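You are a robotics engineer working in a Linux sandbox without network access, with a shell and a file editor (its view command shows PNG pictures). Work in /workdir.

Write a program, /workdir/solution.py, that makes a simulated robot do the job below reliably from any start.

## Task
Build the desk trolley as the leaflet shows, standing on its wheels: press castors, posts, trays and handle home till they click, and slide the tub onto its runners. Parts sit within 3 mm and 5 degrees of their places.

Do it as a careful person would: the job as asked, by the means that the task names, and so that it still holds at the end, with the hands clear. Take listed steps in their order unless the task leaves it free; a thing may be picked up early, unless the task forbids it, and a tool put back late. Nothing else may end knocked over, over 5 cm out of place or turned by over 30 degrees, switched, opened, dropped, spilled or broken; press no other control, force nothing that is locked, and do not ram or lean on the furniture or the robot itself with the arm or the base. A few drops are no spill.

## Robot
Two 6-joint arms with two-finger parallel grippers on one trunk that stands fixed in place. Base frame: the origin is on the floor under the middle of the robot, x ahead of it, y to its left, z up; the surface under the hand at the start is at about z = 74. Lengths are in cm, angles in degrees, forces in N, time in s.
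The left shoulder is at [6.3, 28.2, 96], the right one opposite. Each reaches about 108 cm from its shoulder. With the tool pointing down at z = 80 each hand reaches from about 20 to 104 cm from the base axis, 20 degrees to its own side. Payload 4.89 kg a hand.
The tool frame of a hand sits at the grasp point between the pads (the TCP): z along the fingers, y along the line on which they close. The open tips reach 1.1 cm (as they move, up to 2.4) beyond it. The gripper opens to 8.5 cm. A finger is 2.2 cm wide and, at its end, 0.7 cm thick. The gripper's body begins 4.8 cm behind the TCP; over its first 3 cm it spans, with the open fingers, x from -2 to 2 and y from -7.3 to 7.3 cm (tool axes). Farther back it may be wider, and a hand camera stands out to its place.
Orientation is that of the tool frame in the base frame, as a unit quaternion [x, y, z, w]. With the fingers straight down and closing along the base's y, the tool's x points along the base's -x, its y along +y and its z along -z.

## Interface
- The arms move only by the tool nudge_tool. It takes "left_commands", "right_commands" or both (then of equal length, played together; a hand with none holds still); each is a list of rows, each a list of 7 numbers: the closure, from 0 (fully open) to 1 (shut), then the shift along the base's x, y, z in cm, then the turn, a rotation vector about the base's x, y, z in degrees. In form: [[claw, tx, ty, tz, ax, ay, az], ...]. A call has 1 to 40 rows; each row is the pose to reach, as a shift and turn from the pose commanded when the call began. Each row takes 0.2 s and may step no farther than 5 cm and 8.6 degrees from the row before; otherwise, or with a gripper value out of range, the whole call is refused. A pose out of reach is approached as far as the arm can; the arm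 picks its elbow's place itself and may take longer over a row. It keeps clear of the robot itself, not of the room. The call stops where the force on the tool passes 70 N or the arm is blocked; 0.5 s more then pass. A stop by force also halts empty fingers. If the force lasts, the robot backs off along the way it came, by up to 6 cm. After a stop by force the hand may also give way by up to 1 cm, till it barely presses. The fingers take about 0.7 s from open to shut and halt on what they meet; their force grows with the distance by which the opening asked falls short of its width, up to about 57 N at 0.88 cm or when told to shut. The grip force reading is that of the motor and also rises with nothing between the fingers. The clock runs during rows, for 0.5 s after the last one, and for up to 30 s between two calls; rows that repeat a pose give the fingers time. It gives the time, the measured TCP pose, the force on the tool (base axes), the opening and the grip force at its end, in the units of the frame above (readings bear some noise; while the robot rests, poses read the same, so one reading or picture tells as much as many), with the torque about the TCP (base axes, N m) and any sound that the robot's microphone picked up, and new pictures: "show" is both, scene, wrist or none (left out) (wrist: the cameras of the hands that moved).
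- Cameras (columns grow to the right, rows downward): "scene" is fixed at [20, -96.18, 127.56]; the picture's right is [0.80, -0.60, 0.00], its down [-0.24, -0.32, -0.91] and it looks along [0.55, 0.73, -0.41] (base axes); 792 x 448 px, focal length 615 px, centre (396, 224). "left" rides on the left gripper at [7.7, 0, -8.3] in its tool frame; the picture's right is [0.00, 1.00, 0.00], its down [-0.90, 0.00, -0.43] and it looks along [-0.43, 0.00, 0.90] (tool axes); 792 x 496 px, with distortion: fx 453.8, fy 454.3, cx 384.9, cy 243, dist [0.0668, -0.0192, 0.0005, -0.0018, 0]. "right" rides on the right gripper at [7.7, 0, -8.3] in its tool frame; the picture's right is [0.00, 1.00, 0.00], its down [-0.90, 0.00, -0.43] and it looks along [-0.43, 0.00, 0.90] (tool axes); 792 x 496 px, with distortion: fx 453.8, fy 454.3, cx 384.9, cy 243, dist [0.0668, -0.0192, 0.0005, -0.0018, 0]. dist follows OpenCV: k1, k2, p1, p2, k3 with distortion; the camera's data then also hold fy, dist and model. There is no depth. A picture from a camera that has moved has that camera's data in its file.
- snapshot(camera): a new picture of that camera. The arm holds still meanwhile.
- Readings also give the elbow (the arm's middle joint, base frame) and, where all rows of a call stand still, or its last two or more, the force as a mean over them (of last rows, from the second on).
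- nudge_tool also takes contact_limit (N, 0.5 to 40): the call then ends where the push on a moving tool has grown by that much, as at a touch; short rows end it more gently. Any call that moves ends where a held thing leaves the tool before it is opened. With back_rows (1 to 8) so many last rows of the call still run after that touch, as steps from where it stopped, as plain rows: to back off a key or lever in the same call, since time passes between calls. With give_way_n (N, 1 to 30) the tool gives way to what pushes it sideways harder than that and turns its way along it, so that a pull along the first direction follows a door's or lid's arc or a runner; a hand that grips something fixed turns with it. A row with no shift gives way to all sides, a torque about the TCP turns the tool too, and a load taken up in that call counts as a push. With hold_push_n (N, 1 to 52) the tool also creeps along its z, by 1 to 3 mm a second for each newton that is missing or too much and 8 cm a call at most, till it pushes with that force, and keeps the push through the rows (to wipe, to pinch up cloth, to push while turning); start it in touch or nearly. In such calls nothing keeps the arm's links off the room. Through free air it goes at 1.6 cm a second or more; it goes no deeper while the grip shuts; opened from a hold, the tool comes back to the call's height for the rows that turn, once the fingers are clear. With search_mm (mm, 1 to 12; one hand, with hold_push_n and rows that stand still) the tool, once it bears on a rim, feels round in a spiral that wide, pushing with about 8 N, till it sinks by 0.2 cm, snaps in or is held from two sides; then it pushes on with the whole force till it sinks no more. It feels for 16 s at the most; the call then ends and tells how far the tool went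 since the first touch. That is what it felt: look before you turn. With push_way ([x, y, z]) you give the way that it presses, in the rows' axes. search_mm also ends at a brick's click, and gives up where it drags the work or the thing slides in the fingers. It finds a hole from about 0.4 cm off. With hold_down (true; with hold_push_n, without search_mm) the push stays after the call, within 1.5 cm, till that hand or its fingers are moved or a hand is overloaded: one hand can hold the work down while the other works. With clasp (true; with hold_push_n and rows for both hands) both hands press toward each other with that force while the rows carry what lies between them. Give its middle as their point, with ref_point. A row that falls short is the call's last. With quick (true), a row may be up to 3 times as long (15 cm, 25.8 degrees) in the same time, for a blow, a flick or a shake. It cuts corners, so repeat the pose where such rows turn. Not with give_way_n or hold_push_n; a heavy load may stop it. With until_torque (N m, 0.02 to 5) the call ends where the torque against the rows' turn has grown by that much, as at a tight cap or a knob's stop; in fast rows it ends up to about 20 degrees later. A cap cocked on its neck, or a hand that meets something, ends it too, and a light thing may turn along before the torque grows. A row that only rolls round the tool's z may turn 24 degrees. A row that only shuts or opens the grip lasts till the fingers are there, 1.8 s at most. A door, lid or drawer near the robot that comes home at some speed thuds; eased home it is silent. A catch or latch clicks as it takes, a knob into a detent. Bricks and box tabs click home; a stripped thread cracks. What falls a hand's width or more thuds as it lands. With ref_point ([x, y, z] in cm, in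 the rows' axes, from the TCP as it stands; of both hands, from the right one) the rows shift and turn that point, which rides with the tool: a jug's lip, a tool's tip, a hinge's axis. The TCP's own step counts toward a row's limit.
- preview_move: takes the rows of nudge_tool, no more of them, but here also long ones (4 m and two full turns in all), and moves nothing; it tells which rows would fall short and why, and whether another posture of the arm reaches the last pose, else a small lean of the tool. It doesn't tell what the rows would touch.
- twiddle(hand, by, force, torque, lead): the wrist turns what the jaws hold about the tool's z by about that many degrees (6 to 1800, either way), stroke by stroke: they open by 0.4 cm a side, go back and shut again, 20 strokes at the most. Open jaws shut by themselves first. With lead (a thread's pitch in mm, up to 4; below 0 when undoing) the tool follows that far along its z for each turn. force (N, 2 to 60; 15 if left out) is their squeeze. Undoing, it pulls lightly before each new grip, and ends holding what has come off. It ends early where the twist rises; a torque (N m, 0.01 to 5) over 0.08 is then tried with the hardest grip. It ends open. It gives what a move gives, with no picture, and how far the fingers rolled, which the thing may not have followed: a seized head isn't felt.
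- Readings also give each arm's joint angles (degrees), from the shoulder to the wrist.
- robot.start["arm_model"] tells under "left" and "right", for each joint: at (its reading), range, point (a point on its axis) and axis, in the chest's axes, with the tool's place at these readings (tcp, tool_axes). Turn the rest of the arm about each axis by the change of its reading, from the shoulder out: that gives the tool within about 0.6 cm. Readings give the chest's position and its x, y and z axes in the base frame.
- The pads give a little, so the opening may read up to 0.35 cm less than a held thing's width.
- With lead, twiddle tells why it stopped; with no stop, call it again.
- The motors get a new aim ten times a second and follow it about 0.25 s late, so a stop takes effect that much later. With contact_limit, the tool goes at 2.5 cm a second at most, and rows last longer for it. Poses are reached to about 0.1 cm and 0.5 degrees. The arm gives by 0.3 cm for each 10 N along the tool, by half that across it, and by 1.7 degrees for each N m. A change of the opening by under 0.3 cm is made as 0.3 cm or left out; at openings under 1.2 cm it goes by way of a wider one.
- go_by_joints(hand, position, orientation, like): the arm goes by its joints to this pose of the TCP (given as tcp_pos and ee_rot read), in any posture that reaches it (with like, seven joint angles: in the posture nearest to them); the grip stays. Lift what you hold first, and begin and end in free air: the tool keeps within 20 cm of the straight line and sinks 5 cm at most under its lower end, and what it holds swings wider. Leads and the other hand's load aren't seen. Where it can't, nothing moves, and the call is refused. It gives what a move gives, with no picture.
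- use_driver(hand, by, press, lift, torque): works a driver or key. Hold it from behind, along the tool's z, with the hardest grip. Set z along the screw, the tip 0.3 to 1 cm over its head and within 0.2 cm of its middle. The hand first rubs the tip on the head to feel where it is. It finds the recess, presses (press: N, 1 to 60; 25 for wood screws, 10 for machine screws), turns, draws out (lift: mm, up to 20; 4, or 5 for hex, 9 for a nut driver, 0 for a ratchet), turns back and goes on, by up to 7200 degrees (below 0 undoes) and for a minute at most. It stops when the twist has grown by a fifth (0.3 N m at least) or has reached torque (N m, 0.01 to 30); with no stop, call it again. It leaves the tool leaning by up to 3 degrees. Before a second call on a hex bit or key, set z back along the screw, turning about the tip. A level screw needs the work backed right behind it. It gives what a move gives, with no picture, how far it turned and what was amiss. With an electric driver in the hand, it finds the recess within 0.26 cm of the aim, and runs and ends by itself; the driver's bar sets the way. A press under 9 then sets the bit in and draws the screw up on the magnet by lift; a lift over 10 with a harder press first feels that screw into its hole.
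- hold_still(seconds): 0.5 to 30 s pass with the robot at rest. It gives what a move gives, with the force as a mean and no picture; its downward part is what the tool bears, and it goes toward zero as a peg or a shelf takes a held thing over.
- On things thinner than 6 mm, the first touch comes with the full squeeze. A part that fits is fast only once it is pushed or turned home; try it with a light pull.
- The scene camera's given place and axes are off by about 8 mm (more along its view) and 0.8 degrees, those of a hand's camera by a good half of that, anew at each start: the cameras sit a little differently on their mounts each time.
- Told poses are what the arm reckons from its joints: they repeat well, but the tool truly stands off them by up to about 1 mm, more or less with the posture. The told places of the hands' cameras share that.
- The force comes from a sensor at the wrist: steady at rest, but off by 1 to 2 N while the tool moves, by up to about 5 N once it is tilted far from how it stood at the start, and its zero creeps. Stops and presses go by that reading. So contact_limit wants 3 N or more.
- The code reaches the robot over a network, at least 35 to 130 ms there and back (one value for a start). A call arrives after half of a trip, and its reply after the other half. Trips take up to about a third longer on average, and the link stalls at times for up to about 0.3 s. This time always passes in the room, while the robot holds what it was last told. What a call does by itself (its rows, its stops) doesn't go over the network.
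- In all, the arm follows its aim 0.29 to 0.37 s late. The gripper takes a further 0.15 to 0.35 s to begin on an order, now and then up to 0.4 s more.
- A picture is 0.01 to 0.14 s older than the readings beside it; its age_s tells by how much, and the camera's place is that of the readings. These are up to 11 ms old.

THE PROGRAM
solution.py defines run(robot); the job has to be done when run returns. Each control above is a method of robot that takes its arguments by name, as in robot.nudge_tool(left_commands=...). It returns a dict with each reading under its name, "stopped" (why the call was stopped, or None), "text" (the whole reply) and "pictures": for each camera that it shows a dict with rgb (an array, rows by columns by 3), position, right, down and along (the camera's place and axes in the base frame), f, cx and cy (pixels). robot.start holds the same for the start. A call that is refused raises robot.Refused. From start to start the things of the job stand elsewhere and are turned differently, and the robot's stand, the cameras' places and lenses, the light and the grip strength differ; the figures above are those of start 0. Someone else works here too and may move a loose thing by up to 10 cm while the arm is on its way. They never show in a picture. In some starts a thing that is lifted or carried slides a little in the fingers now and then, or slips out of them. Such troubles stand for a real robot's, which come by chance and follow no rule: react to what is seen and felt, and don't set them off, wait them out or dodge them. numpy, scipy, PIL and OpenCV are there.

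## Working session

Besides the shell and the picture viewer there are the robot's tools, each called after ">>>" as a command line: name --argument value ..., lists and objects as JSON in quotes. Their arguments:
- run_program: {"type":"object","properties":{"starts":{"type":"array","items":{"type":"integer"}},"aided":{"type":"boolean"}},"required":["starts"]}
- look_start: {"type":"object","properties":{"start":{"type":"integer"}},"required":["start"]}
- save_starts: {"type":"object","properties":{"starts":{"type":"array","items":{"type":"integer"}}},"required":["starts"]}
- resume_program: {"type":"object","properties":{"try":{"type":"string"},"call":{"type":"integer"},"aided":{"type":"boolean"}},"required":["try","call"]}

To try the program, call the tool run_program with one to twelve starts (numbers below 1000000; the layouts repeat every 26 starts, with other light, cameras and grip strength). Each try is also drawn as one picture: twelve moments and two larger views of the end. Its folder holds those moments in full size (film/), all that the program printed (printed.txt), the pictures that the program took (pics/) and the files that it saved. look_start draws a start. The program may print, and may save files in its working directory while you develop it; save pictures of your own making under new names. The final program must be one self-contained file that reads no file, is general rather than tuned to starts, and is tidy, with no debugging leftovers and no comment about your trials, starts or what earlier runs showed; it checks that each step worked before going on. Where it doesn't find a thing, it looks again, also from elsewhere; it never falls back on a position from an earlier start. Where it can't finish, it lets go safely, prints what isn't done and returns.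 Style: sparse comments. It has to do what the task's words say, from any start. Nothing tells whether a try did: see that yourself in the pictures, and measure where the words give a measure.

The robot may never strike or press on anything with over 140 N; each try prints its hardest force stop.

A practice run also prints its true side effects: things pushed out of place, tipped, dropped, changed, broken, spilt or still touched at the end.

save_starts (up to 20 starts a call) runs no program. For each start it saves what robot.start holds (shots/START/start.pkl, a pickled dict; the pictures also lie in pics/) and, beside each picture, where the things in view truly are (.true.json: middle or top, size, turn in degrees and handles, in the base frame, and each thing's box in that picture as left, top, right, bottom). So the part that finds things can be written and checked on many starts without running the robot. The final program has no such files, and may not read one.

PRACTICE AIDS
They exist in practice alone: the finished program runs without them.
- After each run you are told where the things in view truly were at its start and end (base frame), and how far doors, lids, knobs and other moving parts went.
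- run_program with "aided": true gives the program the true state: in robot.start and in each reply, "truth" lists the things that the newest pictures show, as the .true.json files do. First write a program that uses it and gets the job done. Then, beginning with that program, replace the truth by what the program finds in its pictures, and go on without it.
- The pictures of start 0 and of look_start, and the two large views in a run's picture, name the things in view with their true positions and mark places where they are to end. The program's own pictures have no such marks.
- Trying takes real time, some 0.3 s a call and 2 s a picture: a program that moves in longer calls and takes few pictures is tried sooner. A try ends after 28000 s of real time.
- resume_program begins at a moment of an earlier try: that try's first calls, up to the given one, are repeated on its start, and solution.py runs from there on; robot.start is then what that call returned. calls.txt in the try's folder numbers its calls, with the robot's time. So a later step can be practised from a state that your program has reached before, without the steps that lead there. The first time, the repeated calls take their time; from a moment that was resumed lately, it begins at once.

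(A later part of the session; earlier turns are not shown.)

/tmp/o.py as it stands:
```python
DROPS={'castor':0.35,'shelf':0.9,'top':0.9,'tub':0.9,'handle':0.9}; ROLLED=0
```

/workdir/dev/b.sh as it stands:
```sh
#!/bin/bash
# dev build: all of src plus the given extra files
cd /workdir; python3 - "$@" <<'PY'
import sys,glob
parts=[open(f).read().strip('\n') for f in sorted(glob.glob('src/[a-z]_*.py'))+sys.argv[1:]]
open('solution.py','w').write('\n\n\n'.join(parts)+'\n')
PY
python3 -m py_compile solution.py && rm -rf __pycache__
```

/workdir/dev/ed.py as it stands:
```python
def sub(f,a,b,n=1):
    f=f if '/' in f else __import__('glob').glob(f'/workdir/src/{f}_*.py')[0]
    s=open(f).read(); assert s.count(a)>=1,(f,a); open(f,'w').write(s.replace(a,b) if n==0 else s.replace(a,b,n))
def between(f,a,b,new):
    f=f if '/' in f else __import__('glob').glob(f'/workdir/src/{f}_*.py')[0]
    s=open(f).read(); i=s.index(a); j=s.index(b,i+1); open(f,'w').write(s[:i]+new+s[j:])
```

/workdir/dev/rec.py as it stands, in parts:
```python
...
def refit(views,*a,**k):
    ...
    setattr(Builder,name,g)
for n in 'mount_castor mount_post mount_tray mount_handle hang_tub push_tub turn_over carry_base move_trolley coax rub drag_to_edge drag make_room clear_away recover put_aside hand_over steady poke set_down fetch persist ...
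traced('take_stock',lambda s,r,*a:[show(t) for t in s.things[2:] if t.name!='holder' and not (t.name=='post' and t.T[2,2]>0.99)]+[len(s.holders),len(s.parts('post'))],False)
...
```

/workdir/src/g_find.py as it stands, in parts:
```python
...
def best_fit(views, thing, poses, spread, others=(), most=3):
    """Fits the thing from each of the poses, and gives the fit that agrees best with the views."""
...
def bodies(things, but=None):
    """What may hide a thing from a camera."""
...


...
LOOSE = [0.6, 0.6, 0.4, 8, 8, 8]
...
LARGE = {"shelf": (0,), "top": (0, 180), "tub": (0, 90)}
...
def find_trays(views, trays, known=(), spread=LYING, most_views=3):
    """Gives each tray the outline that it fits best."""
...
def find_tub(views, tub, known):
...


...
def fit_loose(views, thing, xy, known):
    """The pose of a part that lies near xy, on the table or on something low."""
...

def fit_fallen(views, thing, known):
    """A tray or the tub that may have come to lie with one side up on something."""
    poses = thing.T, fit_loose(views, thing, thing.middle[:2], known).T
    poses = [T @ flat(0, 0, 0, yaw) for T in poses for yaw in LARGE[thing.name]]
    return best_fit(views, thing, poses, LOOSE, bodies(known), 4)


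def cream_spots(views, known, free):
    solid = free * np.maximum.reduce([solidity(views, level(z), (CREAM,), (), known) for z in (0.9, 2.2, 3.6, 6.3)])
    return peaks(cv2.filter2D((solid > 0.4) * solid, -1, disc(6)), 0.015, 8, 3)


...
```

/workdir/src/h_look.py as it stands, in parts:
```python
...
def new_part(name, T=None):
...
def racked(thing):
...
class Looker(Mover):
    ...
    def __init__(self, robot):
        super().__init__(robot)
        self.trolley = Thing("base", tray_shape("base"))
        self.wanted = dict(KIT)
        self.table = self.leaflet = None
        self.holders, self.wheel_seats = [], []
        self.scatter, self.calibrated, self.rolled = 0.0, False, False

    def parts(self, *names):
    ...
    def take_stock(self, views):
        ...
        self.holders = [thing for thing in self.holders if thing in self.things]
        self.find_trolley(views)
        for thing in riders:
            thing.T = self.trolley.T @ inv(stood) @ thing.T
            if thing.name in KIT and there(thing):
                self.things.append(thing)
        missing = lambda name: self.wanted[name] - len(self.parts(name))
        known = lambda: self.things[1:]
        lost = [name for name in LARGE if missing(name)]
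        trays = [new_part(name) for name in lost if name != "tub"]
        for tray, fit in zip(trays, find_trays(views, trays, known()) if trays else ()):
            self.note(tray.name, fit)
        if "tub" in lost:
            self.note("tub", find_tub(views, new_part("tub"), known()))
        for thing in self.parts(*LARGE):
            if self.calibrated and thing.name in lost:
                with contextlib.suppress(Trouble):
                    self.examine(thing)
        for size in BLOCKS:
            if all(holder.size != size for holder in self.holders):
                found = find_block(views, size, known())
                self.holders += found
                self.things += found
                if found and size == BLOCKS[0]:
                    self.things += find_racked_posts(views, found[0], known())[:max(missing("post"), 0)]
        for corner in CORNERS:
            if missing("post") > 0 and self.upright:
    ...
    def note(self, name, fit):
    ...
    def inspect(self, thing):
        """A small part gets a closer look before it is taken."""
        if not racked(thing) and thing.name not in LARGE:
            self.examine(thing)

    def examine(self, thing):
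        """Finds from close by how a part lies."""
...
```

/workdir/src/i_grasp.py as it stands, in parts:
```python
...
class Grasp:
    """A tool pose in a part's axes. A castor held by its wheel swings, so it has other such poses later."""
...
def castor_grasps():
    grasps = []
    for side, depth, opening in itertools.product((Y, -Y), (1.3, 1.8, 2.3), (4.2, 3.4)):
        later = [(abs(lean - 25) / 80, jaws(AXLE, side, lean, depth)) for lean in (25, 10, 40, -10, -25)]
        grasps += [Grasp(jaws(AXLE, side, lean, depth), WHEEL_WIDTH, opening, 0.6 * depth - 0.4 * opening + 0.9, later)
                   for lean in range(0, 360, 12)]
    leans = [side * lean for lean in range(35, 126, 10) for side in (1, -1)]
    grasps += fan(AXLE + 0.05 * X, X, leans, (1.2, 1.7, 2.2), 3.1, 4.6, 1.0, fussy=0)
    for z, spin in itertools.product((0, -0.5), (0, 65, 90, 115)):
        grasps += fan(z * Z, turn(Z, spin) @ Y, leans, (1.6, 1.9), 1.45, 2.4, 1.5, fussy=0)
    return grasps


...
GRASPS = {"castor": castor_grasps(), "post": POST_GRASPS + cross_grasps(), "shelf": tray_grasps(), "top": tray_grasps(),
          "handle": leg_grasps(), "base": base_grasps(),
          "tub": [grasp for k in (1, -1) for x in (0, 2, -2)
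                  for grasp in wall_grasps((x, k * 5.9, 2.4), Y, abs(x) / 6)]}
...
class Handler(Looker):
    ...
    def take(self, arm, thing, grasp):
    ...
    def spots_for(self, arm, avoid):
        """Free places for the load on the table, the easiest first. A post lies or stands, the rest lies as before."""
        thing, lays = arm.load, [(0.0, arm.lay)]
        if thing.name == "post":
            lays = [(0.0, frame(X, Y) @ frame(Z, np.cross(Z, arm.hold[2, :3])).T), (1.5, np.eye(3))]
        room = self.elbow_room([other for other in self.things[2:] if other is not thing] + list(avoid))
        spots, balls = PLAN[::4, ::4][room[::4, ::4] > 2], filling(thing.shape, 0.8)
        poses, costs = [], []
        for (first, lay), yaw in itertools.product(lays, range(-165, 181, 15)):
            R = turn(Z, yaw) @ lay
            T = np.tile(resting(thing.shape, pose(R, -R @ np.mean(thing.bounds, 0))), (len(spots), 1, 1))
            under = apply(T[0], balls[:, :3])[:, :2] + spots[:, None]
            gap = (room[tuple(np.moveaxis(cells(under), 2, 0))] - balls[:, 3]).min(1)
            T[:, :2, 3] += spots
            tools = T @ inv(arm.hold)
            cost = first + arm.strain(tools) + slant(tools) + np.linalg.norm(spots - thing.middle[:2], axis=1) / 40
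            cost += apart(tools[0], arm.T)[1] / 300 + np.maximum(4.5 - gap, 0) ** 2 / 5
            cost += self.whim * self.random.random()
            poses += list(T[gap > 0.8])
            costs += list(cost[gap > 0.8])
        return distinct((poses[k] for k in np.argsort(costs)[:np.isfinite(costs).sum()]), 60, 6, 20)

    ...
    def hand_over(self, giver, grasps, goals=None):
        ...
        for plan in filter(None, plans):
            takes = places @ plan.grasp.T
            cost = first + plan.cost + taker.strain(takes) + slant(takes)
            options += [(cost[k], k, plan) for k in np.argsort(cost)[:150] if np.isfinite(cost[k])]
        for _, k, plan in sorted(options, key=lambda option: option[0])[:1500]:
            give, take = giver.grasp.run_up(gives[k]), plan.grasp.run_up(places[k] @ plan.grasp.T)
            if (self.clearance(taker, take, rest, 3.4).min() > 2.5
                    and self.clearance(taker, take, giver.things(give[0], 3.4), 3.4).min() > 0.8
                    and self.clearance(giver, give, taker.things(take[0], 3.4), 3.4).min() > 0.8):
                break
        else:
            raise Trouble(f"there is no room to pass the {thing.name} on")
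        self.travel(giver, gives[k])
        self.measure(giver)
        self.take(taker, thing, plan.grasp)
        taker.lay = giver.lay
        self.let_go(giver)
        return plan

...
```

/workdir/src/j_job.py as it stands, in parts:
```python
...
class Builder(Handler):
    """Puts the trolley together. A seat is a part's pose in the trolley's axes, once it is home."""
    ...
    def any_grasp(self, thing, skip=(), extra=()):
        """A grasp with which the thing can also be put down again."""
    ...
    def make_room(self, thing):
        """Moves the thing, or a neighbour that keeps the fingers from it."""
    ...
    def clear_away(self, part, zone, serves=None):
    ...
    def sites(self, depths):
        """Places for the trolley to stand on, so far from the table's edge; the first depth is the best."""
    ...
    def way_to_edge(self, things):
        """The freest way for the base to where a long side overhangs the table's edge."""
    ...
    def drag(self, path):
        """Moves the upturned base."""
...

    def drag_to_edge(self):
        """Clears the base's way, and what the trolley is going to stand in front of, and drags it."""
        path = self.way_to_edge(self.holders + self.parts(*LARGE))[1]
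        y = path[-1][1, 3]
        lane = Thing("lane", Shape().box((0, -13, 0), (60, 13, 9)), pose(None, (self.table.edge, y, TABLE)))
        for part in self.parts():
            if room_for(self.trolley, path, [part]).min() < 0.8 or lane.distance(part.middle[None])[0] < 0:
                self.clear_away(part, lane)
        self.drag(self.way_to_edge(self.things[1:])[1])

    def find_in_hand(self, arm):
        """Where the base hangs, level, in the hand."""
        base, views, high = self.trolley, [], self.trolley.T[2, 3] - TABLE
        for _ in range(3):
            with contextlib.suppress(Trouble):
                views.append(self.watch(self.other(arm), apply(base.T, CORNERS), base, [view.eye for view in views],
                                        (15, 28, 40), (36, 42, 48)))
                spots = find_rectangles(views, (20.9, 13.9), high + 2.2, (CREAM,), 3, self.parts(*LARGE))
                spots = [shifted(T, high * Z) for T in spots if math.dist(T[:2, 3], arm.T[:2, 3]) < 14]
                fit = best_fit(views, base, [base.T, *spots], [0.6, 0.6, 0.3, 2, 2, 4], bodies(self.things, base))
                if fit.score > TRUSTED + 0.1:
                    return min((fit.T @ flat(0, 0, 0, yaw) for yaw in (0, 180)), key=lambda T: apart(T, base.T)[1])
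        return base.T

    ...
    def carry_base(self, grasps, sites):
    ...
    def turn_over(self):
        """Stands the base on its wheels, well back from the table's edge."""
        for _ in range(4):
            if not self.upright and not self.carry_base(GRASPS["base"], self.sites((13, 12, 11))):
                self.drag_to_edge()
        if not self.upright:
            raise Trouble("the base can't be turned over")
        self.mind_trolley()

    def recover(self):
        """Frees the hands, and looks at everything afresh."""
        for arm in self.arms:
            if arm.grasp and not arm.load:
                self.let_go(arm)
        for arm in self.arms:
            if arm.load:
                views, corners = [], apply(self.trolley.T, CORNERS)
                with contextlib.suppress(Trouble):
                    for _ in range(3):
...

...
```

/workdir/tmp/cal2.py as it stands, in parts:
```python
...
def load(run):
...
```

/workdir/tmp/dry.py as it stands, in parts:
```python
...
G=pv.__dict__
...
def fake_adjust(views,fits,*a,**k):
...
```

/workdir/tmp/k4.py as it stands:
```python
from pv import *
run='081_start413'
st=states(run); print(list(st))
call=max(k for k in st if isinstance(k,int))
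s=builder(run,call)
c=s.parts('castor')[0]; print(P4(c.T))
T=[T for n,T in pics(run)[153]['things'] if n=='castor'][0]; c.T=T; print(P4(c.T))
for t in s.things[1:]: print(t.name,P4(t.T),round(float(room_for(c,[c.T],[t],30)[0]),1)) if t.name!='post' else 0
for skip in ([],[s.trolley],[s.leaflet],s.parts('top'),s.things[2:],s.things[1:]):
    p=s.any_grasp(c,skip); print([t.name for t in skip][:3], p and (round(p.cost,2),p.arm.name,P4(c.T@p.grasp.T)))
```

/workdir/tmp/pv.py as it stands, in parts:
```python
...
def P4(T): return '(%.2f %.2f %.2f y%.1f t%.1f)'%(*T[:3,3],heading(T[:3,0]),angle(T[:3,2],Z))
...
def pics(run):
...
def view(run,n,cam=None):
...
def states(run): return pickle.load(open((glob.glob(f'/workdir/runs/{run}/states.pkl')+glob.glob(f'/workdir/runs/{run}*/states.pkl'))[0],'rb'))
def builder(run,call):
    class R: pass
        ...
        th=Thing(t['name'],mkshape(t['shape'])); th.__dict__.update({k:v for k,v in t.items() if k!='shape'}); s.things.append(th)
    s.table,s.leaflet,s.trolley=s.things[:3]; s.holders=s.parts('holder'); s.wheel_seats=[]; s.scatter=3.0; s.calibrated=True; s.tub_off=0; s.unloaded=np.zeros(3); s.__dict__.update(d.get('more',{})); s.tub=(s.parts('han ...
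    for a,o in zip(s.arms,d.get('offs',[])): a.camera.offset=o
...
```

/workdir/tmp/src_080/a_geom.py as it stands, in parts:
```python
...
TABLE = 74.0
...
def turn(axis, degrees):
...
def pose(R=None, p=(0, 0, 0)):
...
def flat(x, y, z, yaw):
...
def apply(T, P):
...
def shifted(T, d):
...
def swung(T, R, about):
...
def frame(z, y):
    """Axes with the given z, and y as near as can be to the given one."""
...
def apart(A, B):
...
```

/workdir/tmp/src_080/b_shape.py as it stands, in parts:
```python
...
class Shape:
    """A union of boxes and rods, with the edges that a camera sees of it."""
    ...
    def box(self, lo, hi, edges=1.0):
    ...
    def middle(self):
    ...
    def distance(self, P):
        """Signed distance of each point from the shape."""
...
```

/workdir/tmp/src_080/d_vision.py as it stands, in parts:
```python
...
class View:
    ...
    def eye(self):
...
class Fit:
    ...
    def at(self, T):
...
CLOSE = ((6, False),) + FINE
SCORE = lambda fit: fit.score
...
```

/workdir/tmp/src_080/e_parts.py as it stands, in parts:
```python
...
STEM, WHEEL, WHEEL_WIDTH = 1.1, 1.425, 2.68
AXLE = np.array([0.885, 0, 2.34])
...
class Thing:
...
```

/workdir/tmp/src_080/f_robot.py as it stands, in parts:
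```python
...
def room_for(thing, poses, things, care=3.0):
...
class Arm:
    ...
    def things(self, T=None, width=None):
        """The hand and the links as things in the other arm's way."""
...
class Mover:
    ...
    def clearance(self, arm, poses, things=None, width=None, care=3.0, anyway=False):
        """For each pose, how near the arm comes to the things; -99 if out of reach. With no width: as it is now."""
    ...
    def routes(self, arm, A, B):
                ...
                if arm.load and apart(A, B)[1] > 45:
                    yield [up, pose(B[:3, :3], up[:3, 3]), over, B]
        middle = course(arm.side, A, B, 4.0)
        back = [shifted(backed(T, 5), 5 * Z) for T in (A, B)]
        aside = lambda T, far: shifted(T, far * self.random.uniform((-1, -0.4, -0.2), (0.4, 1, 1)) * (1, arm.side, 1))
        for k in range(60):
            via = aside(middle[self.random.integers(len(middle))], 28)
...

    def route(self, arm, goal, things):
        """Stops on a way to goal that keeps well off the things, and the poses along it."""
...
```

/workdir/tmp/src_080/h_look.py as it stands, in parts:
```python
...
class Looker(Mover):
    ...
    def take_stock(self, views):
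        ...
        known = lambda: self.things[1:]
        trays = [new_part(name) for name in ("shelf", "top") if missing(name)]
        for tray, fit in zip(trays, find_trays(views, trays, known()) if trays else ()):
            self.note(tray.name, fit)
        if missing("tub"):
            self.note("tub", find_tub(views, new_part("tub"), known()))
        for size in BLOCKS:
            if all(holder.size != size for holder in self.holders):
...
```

View /workdir/tmp/a.png

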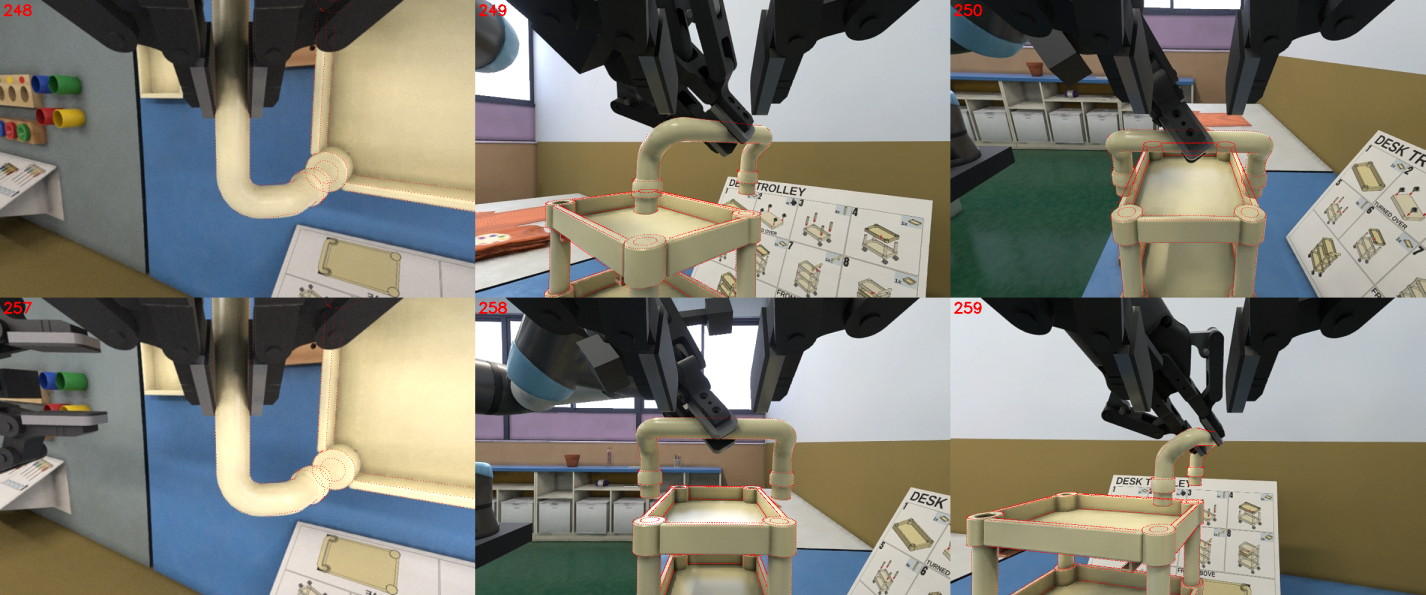

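```bash
cd /workdir/runs && awk '/== step 15/,/== step 16/' 081_start417/log.txt | grep -vE 'dip' | sed -E 's/^\[([0-9]+) p[0-9]+ [0-9]+s\] +/\1 /' | cut -c1-260 | head -30; grep -m1 take_stock 081_start417/log.txt | cut -c1-220;  grep -o "('top', [^)]*)" 081_start417/log.txt | uniq
```

```text
915 == step 15 wall 1575
915 mount_tray top 2
922 leaning_posts -> [ 0.02 -0.    0.03] [-0.06 -0.07  0.03] [-0.03  0.01  0.03] [-0.01  0.01  0.02] 0 base(83.84 -10.24 79.16 y-88.5 t0.1) pics [196, 197, 198] scores [0.8, 0.78, 0.77, 0.78, 0.8]
929 approach -> right top(97.81 -44.24 75.12 y-80.6 t0.1) G(w0.6 o3.0 c0.29) tool (91.36 -45.23 78.72 y-80.7 t175.0) pics [199] scores [0.8]
931 close -> 0.64
934 DROP top(92.24 -38.89 106.71 y-81.8 t0.2)
935 heard: thud
936 travel right (91.34 -45.12 82.60 y-80.6 t175.0) -> (77.32 -10.35 106.29 y-88.7 t174.7) [-5.17  3.  ] other (45.99 45.97 103.92 y170.0 t169.9)
936 !! insert the top slipped out of the fingers pics [199] scores [0.8]
936 recover
976 examine -> top(83.43 -34.49 77.05 y73.6 t9.3) pics [213, 212, 214] scores [0.69]
976 take_stock -> base(83.88 -10.27 79.14 y-88.6 t0.0) tub(78.94 -60.97 74.11 y1.3 t0.1) top(83.43 -34.49 77.05 y73.6 t9.3) handle(88.76 -27.65 75.33 y-130.1 t42.2) 3 0
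976 TRUE posts 8 [('base', [83.9, -10.2, 80.4], 91.0, 0), ('tub', [78.9, -60.9, 75.8], 1.0, 0), ('castor', [78.0, -1.2, 78.2], 137.0, 180), ('shelf', [83.9, -10.2, 90.5], -89.0, 0), ('top', [83.3, -34.5, 77.7], -106.0, 9), ('handle', [86.4, -32.8, 75.9], 129.0
976 mount_tray top 2
983 leaning_posts -> [0.03 0.   0.03] [-0.04 -0.07  0.03] [-0.    0.01  0.04] [-0.03  0.01  0.01] 0 base(83.88 -10.23 79.15 y-88.6 t0.1) pics [215, 216, 217] scores [0.82, 0.8, 0.77, 0.78, 0.76]
990 approach -> right top(83.40 -34.68 77.11 y73.7 t9.7) G(w0.6 o3.0 c0.29) tool (89.03 -36.57 81.56 y-106.9 t171.6) pics [218] scores [0.67]
992 close -> 0.64
1003 measure -> top(83.81 -10.31 102.66 y-87.9 t0.3) base(83.90 -10.21 79.19 y-88.5 t0.1) hold [-0.28  6.57  3.57]  pics [219, 220, 221] scores [0.72, 0.72]
1008 insert -> [-0.05 -0.03  0.25] [0.1 0.2 0.2] tool (77.27 -10.40 103.26 y91.1 t175.3)
1008 relax (77.27 -10.40 103.26 y91.1 t175.3) [0.1 0.2 0.2] False
1016 lay_in -> (0.02 -0.01 0.21 y0.1 t0.3) pics [222, 223] scores [0.55, 0.78]
1016 poke top(83.78 -10.29 99.54 y-88.8 t0.3) [0.   0.   0.55]
1024 approach -> right top(83.78 -10.29 99.51 y-88.9 t0.1) G(w0.0 o0.0 c0.32) tool (83.48 -10.29 103.22 y-178.6 t172.3) pics [224] scores [0.64]
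1031 heard: snap
1031 relax (83.47 -10.33 102.25 y-178.6 t171.9) [-0.2 -0.3 26.2] True
1033 == step 16 wall 1740
[53 p25 28s]    take_stock -> base(86.49 -11.56 76.60 y90.0 t179.9) shelf(95.49 31.54 74.02 y74.6 t0.0) top(97.84 -44.22 75.12 y-80.7 t0.0) tub(78.95 -60.96 73.99 y1.2 t0.0) handle(101.80 -0.49 76.55 y176.0 t133.8) casto
('top', [97.8, -44.2, 75.8], -81.0, 0)
('top', [83.3, -34.5, 77.7], -106.0, 9)
('top', [83.8, -10.2, 100.1], 91.0, 0)
('top', [83.2, -9.1, 100.1], 92.0, 0)
```

```bash
cd /workdir && PYTHONPATH=dev python3 - <<'E'
from ed import *
between('g','def fit_fallen(','def cream_spots','''def fit_fallen(views, thing, known):
    """A tray or the tub that may have dropped, and come to lie with one side up on something."""
    poses = [shifted(thing.T, -drop * Z) for drop in (0, 1.5, 3)] + [fit_loose(views, thing, thing.middle[:2], known).T]
    fit = best_fit(views, thing, poses, LOOSE, bodies(known), 4)
    for _ in range(2):
        fit = max((refit(views, fit.at(fit.T @ flat(0, 0, 0, yaw)), bodies(known), CLOSE) for yaw in LARGE[thing.name]),
                  key=SCORE)
    return fit


''')
sub('h','''        lost = [name for name in LARGE if missing(name)]
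        trays = [new_part(name) for name in lost if name != "tub"]
        for tray, fit in zip(trays, find_trays(views, trays, known()) if trays else ()):
            self.note(tray.name, fit)
        if "tub" in lost:
            self.note("tub", find_tub(views, new_part("tub"), known()))
        for thing in self.parts(*LARGE):
            if self.calibrated and thing.name in lost:
                with contextlib.suppress(Trouble):
                    self.examine(thing)
''','''        trays = [new_part(name) for name in ("shelf", "top") if missing(name)]
        for tray, fit in zip(trays, find_trays(views, trays, known()) if trays else ()):
            self.note(tray.name, fit)
        if missing("tub"):
            self.note("tub", find_tub(views, new_part("tub"), known()))
''')
sub('h','''        """A small part gets a closer look before it is taken."""
        if not racked(thing) and thing.name not in LARGE:
''','''        """A closer look before a part is taken; a large one needs it only once something has gone wrong."""
        if not racked(thing) and (thing.name not in LARGE or self.upset):
''')
sub('h','''        self.scatter, self.calibrated, self.rolled = 0.0, False, False
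''','''        self.scatter = 0.0
        self.calibrated = self.rolled = self.upset = False
''')
sub('j','''        """Frees the hands, and looks at everything afresh."""
''','''        """Frees the hands, and looks at everything afresh."""
        self.upset = True
''')
E
sed -i 's/s.calibrated=True; s.tub_off=0;/s.calibrated=True; s.upset=False; s.tub_off=0;/' tmp/pv.py
cd tmp; cat > k5.py <<'E'
from pv import *
import time
def known_of(run,n,name):
    st=states(run); call=max(k for k in st if isinstance(k,int) and k<=pics(run)[n]['call'])
    s=builder(run,call); return s,[t for t in s.things[1:] if t.name!=name]
for run,name,ns in (('081_start417','top',(212,213,214)),('081_start414','tub',(180,181,182)),('081_start420','tub',(273,274,275))):
    s,known=known_of(run,ns[0],name)
    views=[view(run,n) for n in ns]
    T=[T for k,T in pics(run)[ns[0]]['things'] if k==name][0]; print('from',P4(T))
    th=new_part(name,T); t=time.time()
    f=fit_fallen(views,th,known); print(P4(f.T),round(f.score,3),round(time.time()-t,1),[round(refit(views,f.at(f.T@flat(0,0,0,y)),bodies(known),CLOSE).score,3) for y in LARGE[name]])
E
OMP_NUM_THREADS=1 python3 k5.py; python3 pv.py 081_start417 212 213 214 -c 3 -s 0.6
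```

```text
from (84.05 -34.07 75.10 y-105.8 t0.0)
(83.43 -34.49 77.04 y-106.3 t9.3) 0.843 3.6 [np.float64(0.843), np.float64(0.69)]
from (63.57 -42.27 74.00 y44.4 t0.0)
(63.57 -42.25 74.15 y44.4 t0.2) 0.849 2.2 [np.float64(0.849), np.float64(0.525)]
from (68.17 -39.56 73.98 y96.4 t0.0)
(68.01 -39.59 74.25 y96.2 t0.5) 0.665 2.2 [np.float64(0.663), np.float64(0.503)]
```

```bash
cd /workdir && PYTHONPATH=dev python3 - <<'E'
from ed import *
sub('i','''                   for lean in range(0, 360, 12)]
    leans =''','''                   for lean in range(0, 360, 12)]
    grasps += [Grasp(swung(grasp.T, turn(grasp.T[:3, 0], tilt), AXLE), WHEEL_WIDTH, 4.2, grasp.cost + 2, grasp.later)
               for grasp in grasps if grasp.opening > 4 for tilt in (-12, 12)]
    leans =''')
sub('i','''            lays = [(0.0, frame(X, Y) @ frame(Z, np.cross(Z, arm.hold[2, :3])).T), (1.5, np.eye(3))]
''','''            lays = [(0.0, frame(X, Y) @ frame(Z, np.cross(Z, arm.hold[2, :3])).T), (1.5, np.eye(3))]
        if thing.name == "handle":
            lays.append((1.5, thing.T[:3, :3]))
''')
between('j','    def drag_to_edge(self):','    def find_in_hand','''    def clear_way(self):
        """Clears the base's way to the table's edge and, if it can, what the trolley is going to stand in front of."""
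        path = self.way_to_edge(self.holders + self.parts(*LARGE))[1]
        y = path[-1][1, 3]
        lane = Thing("lane", Shape().box((0, -13, 0), (60, 13, 9)), pose(None, (self.table.edge, y, TABLE)))
        for part in self.parts():
            blocks = apart(path[0], path[-1])[0] > 2 and room_for(self.trolley, path, [part]).min() < 0.8
            if blocks and not self.any_grasp(part):
                self.make_room(part)
            if blocks or lane.distance(part.middle[None])[0] < 0 and self.any_grasp(part):
                self.clear_away(part, lane)

''')
sub('j','''            if not self.upright and not self.carry_base(GRASPS["base"], self.sites((13, 12, 11))):
                self.drag_to_edge()
''','''            if not self.upright:
                self.clear_way()
                if not self.carry_base(GRASPS["base"], self.sites((13, 12, 11))):
                    self.drag(self.way_to_edge(self.things[1:])[1])
''')
E
sed -i 's/drag_to_edge/clear_way/' dev/rec.py; grep -n drag_to_edge tmp/*.py dev/*.py | head; cd tmp;  OMP_NUM_THREADS=1 python3 k4.py | tail -6; cat dry.py d3.py
```

```text
tmp/d5.py:4:b.drag_to_edge(); print(P4(b.trolley.T),b.table.edge,[(t.name,P4(t.T)) for t in b.holders])
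tmp/sol_058.py:2437:    def drag_to_edge(self):
tmp/sol_058.py:2460:                self.drag_to_edge()
[] None
['base'] (np.float64(2.37), 'right', '(98.44 -29.32 77.11 y97.2 t166.7)')
['leaflet'] None
['top'] None
['base', 'shelf', 'top'] (np.float64(2.37), 'right', '(98.44 -29.32 77.11 y97.2 t166.7)')
['leaflet', 'base', 'shelf'] (np.float64(2.37), 'right', '(98.44 -29.32 77.11 y97.2 t166.7)')
"""Planning-only robot: moves as told, sees everything as believed."""
from pv import *
import pv, time
G=pv.__dict__
class Fake:
    Refused=KeyError
    def __init__(s,b): s.b=b; s.calls=0; s.rows=0; s.st={a.name:[a.T.copy(),a.width] for a in b.arms}
    def reply(s):
        r=dict(text='heard: snap',stopped=None); s.calls+=1
        for h,(T,w) in s.st.items():
            r[h+'_ee_rot']=Rotation.from_matrix(T[:3,:3]).as_quat(); r[h+'_tcp_pos']=T[:3,3]; r[h+'_ft_force']=[0,0,0]; r[h+'_grip_width']=w
        return r
    def hold_still(s,**k): return s.reply()
    def nudge_tool(s,**k):
        for a in s.b.arms:
            if a.name+'_commands' in k:
                rows=np.array(k[a.name+'_commands']); row=rows[-1]; T=s.st[a.name][0]; s.rows+=len(rows)
                assert np.linalg.norm(np.diff(np.vstack([np.zeros(7),rows]),axis=0)[:,1:4],axis=1).max()<5
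                s.st[a.name]=[pose(Rotation.from_rotvec(np.radians(row[4:])).as_matrix()@T[:3,:3],T[:3,3]+row[1:4]),a.grasp.width if a.grasp and row[0]==1 else 8.5*(1-row[0])]
        return s.reply()
class V:
    def __init__(s,arm): s.eye=(arm.T@LENS)[:3,3]; s.camera=arm.camera
def fake_adjust(views,fits,*a,**k):
    for f in fits: f.score=1
    return fits[0]
G['confirm']=lambda *a,**k: True
G['adjust']=fake_adjust
G["fit_loose"]=lambda views,thing,*a: fake_adjust(views,[thing.fit(LOOSE)])
Mover.look=lambda s,arm: V(arm)
def dry(b): b.robot=Fake(b); return b
G['refit']=lambda views,fit,*a,**k: fake_adjust(views,[fit])
G['register']=lambda views,fits,*a,**k: (fake_adjust(views,fits),fits)[1]
Looker.inspect_castors=lambda *a: None
Builder.enter=lambda s,arm,seat,out: s.slide(arm,s.tool_for(arm,seat))
def _ft(self,views): self.trolley.T=self.levelled(self.trolley.T)
Looker.find_trolley=_ft
Builder.rolled=bool(os.environ.get('ROLLED'))
def _lp(self):
    self._n=getattr(self,'_n',0)+1
    return [(self.deck@pose(None,c+RIM*Z),np.array([0.15,0.1,0])) for c in CORNERS] if self._n%2 and os.environ.get('LEAN') else []
Builder.leaning_posts=_lp
_st=Builder.steady
def _steady(self,*a):
    try: _st(self,*a)
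    except Trouble as e: print('   [steady: %s]'%e, sys._getframe(1).f_code.co_name, flush=True); raise
Builder.steady=_steady
_pa=Builder.point_at
def _point_at(self,thing,point,holds=None):
    t=time.process_time(); arm=_pa(self,thing,point,holds)
    if holds and (not self.other(arm).grasp or time.process_time()-t>4 or angle(arm.T[:3,2],-Z)>17): print('   [point_at held=%s %.0fs lean %.0f %s]'%(bool(self.other(arm).grasp),time.process_time()-t,angle(arm.T[:3,2],-Z),np.round(point,0)),flush=True)
    return arm
Builder.point_at=_point_at
from dry import *
import traceback
def go(n):
    b=dry(builder(n,None)); out=[]; t0=time.process_time()
    def pick(arm,thing,grasp,_p=b.pick): out.append(arm.name[0].upper()+('x' if thing.name=='castor' and not grasp.swings else '')); _p(arm,thing,grasp)
    b.pick=pick
    for nm,tag in (('make_room','+room'),('drag','+drag'),('put_aside','+put'),('hand_over','+pass'),('clear_away','+clr')):
        def w(*a,_f=getattr(b,nm),_t=tag,**k): out.append(_t+(':'+a[0].name[:3] if _t=='+clr' else '')); return _f(*a,**k)
        setattr(b,nm,w)
    def travel(arm,goal,*a,_t=b.travel):
        A=arm.aim
        try: _t(arm,goal,*a)
        except Trouble: out.append(f'\n   travel {arm.name} {arm.load and arm.load.name} {P4(A)} -> {P4(goal)} {b.clearance(arm,[A,goal]).round(2)} q {joints(arm.side,[A,goal]).round(0).tolist()} other {P4(b.other(arm).T)}\n'); raise
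    b.travel=travel
    def persist(step,*a):
        if step.__name__=='<lambda>': return
        t=time.process_time(); out.append(' '+step.__name__.replace('mount_','')[:2])
        if os.environ.get('QUICK') and step.__name__=='mount_post': b.attach(b.parts('post')[0],flat(*a[0][:2],a[1]*TIER+RIM,0)); out.pop(); return
        try: step(*a)
        except Trouble as e:
            out.append(f'[!{e}]'); cv2.imwrite(f'/workdir/tmp/fail_{n}.png',__import__('plan').plan_img(b,label=n))
            for arm in b.arms: arm.grasp=arm.load=None
            raise
        if time.process_time()-t>6: out.append('(%.0fs)'%(time.process_time()-t))
        if step.__name__=='turn_over': out.append('<%.0f,%.0f,%.0f>'%(b.trolley.T[0,3]-b.table.edge,b.trolley.T[1,3],heading(b.trolley.T[:3,0])))
    b.persist=persist; b.calibrate=lambda: None
    try: b.build(); b.withdraw()
    except Trouble: pass
    except Exception: out.append(traceback.format_exc()[-200:])
    print(n,''.join(out),b.robot.calls,'%.0fs'%(time.process_time()-t0),flush=True)
if __name__=='__main__':
    import multiprocessing as mp
    mp.Pool(2).map(go,sys.argv[1:] or sorted([f[:-4] for f in os.listdir('states')],key=int),1)
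```

```bash
cd /workdir/tmp && cat >> dry.py <<'E'
Builder.find_in_hand=lambda s,arm: s.trolley.T
G['fit_fallen']=lambda views,thing,*a: fake_adjust(views,[thing.fit(LOOSE)])
if os.environ.get('HIGH'):
    _fo=Builder.follow
    def _follow(self,arm,poses,**k):
        poses=list(poses)
        if arm.load and arm.load.name in os.environ['HIGH'].split(',') and len(poses)>4 and not k:
            self.__dict__.setdefault('hs',{}).setdefault(arm.load.name,[]).extend([apply(T@arm.hold,arm.load.core)[:,2].min()-TABLE for T in poses])
        return _fo(self,arm,poses,**k)
    Builder.follow=_follow
    _wd=Builder.withdraw
    def _withdraw(self): print('   heights',{k:(len(v),round(np.mean(v)),round(max(v))) for k,v in self.hs.items()}); _wd(self)
    Builder.withdraw=_withdraw
E
time OMP_NUM_THREADS=1 QUICK=1 HIGH=tub,top,shelf,handle python3 d3.py $(seq 0 25) > /tmp/d3a.txt 2>&1; grep -v heights /tmp/d3a.txt | cut -c1-150; grep heights /tmp/d3a.txt | head -14
```

```text
1  caR caR caR caR tu+clr:hanR+put+dragLL<19,-11,-90> trL trR haL+pass haR pu 331 11s
0  caR caR caR caR tu+dragLL<19,-12,-90> trL trR haR haR pu 300 13s
3  caR caR caR caR tu+clr:hanR+put+dragLL<19,-6,-90> trL trR haR+pass haR pu 337 14s
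2  caR caR caR caRx+putR tu+dragLR<19,-23,-90> trL trR haR haR pu 331 17s
4  caR caL caL caR tu+dragLL<19,-2,-90> trL trR haL haR pu 308 12s
5  caR caR caR caR tu+clr:hanL+put+dragLL<19,-7,-90> trL trR haL+pass haR pu 331 11s
6  caR caR caR ca+room+dragR tu+clr:hanL+put+dragLL<19,-8,-90> trL trR haL+pass haR pu 352 14s
7  caR caR caLx+putRx(7s) ca+room+dragLx tu+dragLL<19,-6,-90> trL trR haL+pass haR pu 356 30s
8  caR caR caR ca+room+dragR tu+dragLR<19,-21,-90> trL trR haR haR pu 326 18s
10  caR caR caR ca+room+dragRx tu+dragLL<19,-5,-90> trL trR haL haR pu 321 16s
9  caL caL caL caRx+putRx(7s) tu+clr:hanL+put+dragLL<19,-6,-90> trL trR haL+pass haR pu 359 22s
11  caR caR caR caR tu+clr:hanL+put+dragLL<19,-6,-90> trL trR haL+pass haR pu 328 9s
12  caR caR caR caR tu+dragLL<19,-7,-90> trL trR haR haR pu 315 13s
13  caR caR caR caR tu+dragLR<19,-17,-90> trL trR haR haR pu 310 14s
15  caR caR caR caLx tu+clr:hanL+put+dragLL<19,-11,-90> trL trR haL+pass haR pu 339 15s
14  caR caR caRx ca+room+dragRx tu+clr:hanR+put+dragLL<19,-15,-90> trL trR haL+pass haR pu 355 21s
16  caR caR caR caR tu+dragLL<19,-12,-90> trL trR haL haR pu 308 9s
17  caR caR caR caRx tu+clr:hanL+put+dragLL<19,-2,-90> trL trR haL+pass haR pu 324 12s
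18  caR caR caR caR tu+clr:hanR+put+dragLL<19,-12,-90> trL trR haR+pass haR pu 342 13s
19  caR caR caR ca+room+clr:tubR+putRx tu+dragLL<19,-11,-90> trL trR haL+pass haR pu 332 18s
20  caR caR caR caR tu+dragLL<19,-12,-90> trL trR haL+pass haR pu 315 10s
22  caR caR caR caR tu+dragLL<19,-17,-90> trL trR haL haR pu 305 11s
21  caR caR caR caR tu+clr:hanL+put+dragLR<19,-21,-90> trR trR haL+pass haR pu 334 15s
23  caR caR caR caR tu+clr:hanR+put+dragLR<19,-21,-90> trL trR haR+pass
   travel right handle (89.35 -40.45 81.16 y-150.6 t177.9) -> (70.76 8.25 88.15 y-59.8 t163.4) [2.19 3.  ] q [[-8.0, 58.0, 51.0, 107.0, 91.0, -37.0], 
[!there is no free way for the arm] 250 14s
25  caR caR caR caR tu+clr:hanL+put+dragLR<19,-16,-90> trL trR haL+pass haR pu 340 11s
24  caR(6s) caRx caLx+putL(9s) caR tu+dragLL<19,1,-90> trL trR haL haR pu 320 29s
   heights {'handle': (57, 24, 38), 'shelf': (23, 18, 19), 'top': (24, 26, 32), 'tub': (51, 27, 41)}
   heights {'shelf': (39, 15, 23), 'top': (29, 27, 32), 'handle': (28, 30, 40), 'tub': (31, 28, 35)}
   heights {'handle': (43, 13, 35), 'shelf': (32, 18, 19), 'top': (27, 27, 32), 'tub': (50, 34, 41)}
   heights {'shelf': (23, 18, 19), 'top': (40, 27, 32), 'handle': (45, 32, 38), 'tub': (48, 34, 41)}
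   heights {'shelf': (37, 17, 23), 'top': (24, 26, 32), 'handle': (32, 30, 45), 'tub': (56, 33, 41)}
   heights {'shelf': (20, 18, 23), 'top': (25, 27, 32), 'handle': (54, 24, 32), 'tub': (47, 34, 41)}
   heights {'handle': (76, 21, 36), 'shelf': (18, 18, 23), 'top': (25, 27, 32), 'tub': (37, 32, 41)}
   heights {'shelf': (22, 17, 23), 'top': (24, 26, 32), 'handle': (46, 26, 35), 'tub': (55, 34, 41)}
   heights {'shelf': (21, 18, 23), 'top': (27, 27, 32), 'handle': (24, 29, 38), 'tub': (66, 35, 41)}
   heights {'shelf': (21, 18, 23), 'top': (26, 27, 32), 'handle': (30, 29, 40), 'tub': (51, 34, 41)}
   heights {'handle': (101, 17, 36), 'shelf': (19, 17, 19), 'top': (23, 26, 32), 'tub': (56, 35, 41)}
   heights {'handle': (69, 21, 38), 'shelf': (20, 17, 19), 'top': (23, 26, 32), 'tub': (38, 32, 41)}
   heights {'shelf': (17, 17, 19), 'top': (42, 28, 32), 'handle': (30, 29, 40), 'tub': (57, 35, 41)}
   heights {'shelf': (20, 17, 19), 'top': (49, 32, 54), 'handle': (20, 26, 31), 'tub': (51, 34, 41)}
real	3m20.484s
user	6m29.483s
sys	0m1.939s
```

```bash
cd /workdir && PYTHONPATH=dev python3 - <<'E'
from ed import *
sub('f','''                    yield [up, pose(B[:3, :3], up[:3, 3]), over, B]
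''','''                    yield [up, pose(B[:3, :3], up[:3, 3]), over, B]
                for share, rise in itertools.product((0.7, 0.55, 0.4), (0.3, 0.7)) if arm.load else ():
                    corner = A[:3, 3] + (over[:3, 3] - A[:3, 3]) * (1, share, rise)
                    yield [raised(A, min(A[2, 3] + 2, high)), pose(B[:3, :3], corner), over, B]
''')
sub('i','''                    and self.clearance(giver, give, taker.things(take[0], 3.4), 3.4).min() > 0.8):
''','''                    and self.clearance(giver, give, taker.things(take[0], 3.4), 3.4).min() > 0.8
                    and self.route(giver, gives[k], rest)[0]):
''')
E
cd tmp; time OMP_NUM_THREADS=1 QUICK=1 HIGH=tub,top,shelf,handle python3 d3.py $(seq 0 25) > /tmp/d3b.txt 2>&1; grep -v heights /tmp/d3b.txt | grep -E '!|travel' | cut -c1-150; grep -v heights /tmp/d3b.txt | awk '{print $NF}' | tr '\n' ' '; grep heights /tmp/d3b.txt | grep -o "'tub': ([^)]*)" | tr '\n' ' '
```

```text
10s 12s 13s 17s 10s 15s 14s 30s 20s 18s 24s 10s 15s 16s 15s 22s 10s 13s 13s 19s 11s 12s 16s 18s 12s 29s 'tub': (50, 12, 22) 'tub': (16, 16, 22) 'tub': (36, 13, 22) 'tub': (34, 13, 22) 'tub': (32, 13, 22) 'tub': (36, 13, 22) 'tub': (19, 15, 22) 'tub': (41, 13, 22) 'tub': (53, 12, 22) 'tub': (37, 13, 22) 'tub': (42, 13, 22) 'tub': (19, 15, 22) 'tub': (43, 12, 22) 'tub': (37, 13, 22) 'tub': (36, 13, 22) 'tub': (22, 15, 22) 'tub': (18, 16, 22) 'tub': (48, 12, 22) 'tub': (36, 13, 22) 'tub': (21, 15, 22) 'tub': (18, 16, 22) 'tub': (29, 14, 22) 'tub': (37, 13, 22) 'tub': (24, 14, 22) 'tub': (50, 12, 22) 'tub': (52, 12, 22) 
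real	3m30.665s
user	6m51.932s
sys	0m2.017s
```

```bash
cd /workdir && PYTHONPATH=dev python3 - <<'E'
from ed import *
sub('f','''                for share, rise in itertools.product((0.7, 0.55, 0.4), (0.3, 0.7)) if arm.load else ():
                    corner = A[:3, 3] + (over[:3, 3] - A[:3, 3]) * (1, share, rise)
''','''                for shares in itertools.product((0.6, 0.8, 1), (0.7, 0.55, 0.4), (0.3, 0.7)) if arm.load else ():
                    corner = A[:3, 3] + (over[:3, 3] - A[:3, 3]) * shares
''')
E
cd tmp; time OMP_NUM_THREADS=1 HIGH=tub,top,shelf,handle,post python3 d3.py 0 3 7 12 19 23 > /tmp/d3b.txt 2>&1; cut -c1-190 /tmp/d3b.txt; cd ..; awk 'length>120' src/*.py
```

```text
   heights {'handle': (64, 22, 32), 'post': (166, 16, 29), 'shelf': (32, 18, 19), 'top': (27, 27, 32), 'tub': (36, 13, 22)}
3  caR caR caR caR tu+clr:hanR+put+dragLL<19,-6,-90> poR poL poL poL trL poR poL poL poL trR haR+pass haR pu 483 18s
   heights {'post': (144, 16, 25), 'shelf': (39, 15, 23), 'top': (29, 27, 32), 'handle': (29, 30, 40), 'tub': (16, 16, 22)}
0  caR caR caR caR tu+dragLL<19,-12,-90> poR poL poL poL trL poR poL poL poL trR haR haR pu 448 20s
   heights {'post': (139, 16, 25), 'shelf': (17, 17, 19), 'top': (42, 28, 32), 'handle': (28, 30, 40), 'tub': (43, 12, 22)}
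12  caR caR caR caR tu+dragLL<19,-7,-90> poR poL poL poL trL poR poL poL poL trR haR haR pu 458 24s
   heights {'post': (145, 16, 25), 'shelf': (22, 17, 23), 'top': (24, 26, 32), 'handle': (42, 27, 36), 'tub': (41, 13, 22)}
7  caR caR caLx+putRx(7s) ca+room+dragLx tu+dragLL<19,-6,-90> poR poL poL poL trL poR poL poL poL trR haL+pass haR pu 494 36s
   heights {'post': (139, 16, 25), 'shelf': (20, 18, 23), 'top': (40, 28, 32), 'handle': (48, 26, 37), 'tub': (21, 15, 22)}
19  caR caR caR ca+room+clr:tubR+putRx tu+dragLL<19,-11,-90> poR poL poL poL trL poR poL poL poL trR haL+pass haR pu 476 25s
   heights {'handle': (107, 25, 38), 'post': (170, 15, 25), 'shelf': (22, 17, 19), 'top': (24, 26, 32), 'tub': (24, 14, 22)}
23  caR caR caR caR tu+clr:hanR+put+dragLR<19,-21,-90> poR poR poR poL trL poR poR poR poL trR haR+pass+pass(10s) haR pu 497 24s
real	1m19.155s
user	2m27.003s
sys	0m1.027s
```

```bash
cd /workdir && cp -r src tmp/src_082 && dev/b.sh dev/rec.py dev/drop2.py /tmp/o.py
```

```text
(no output)
```

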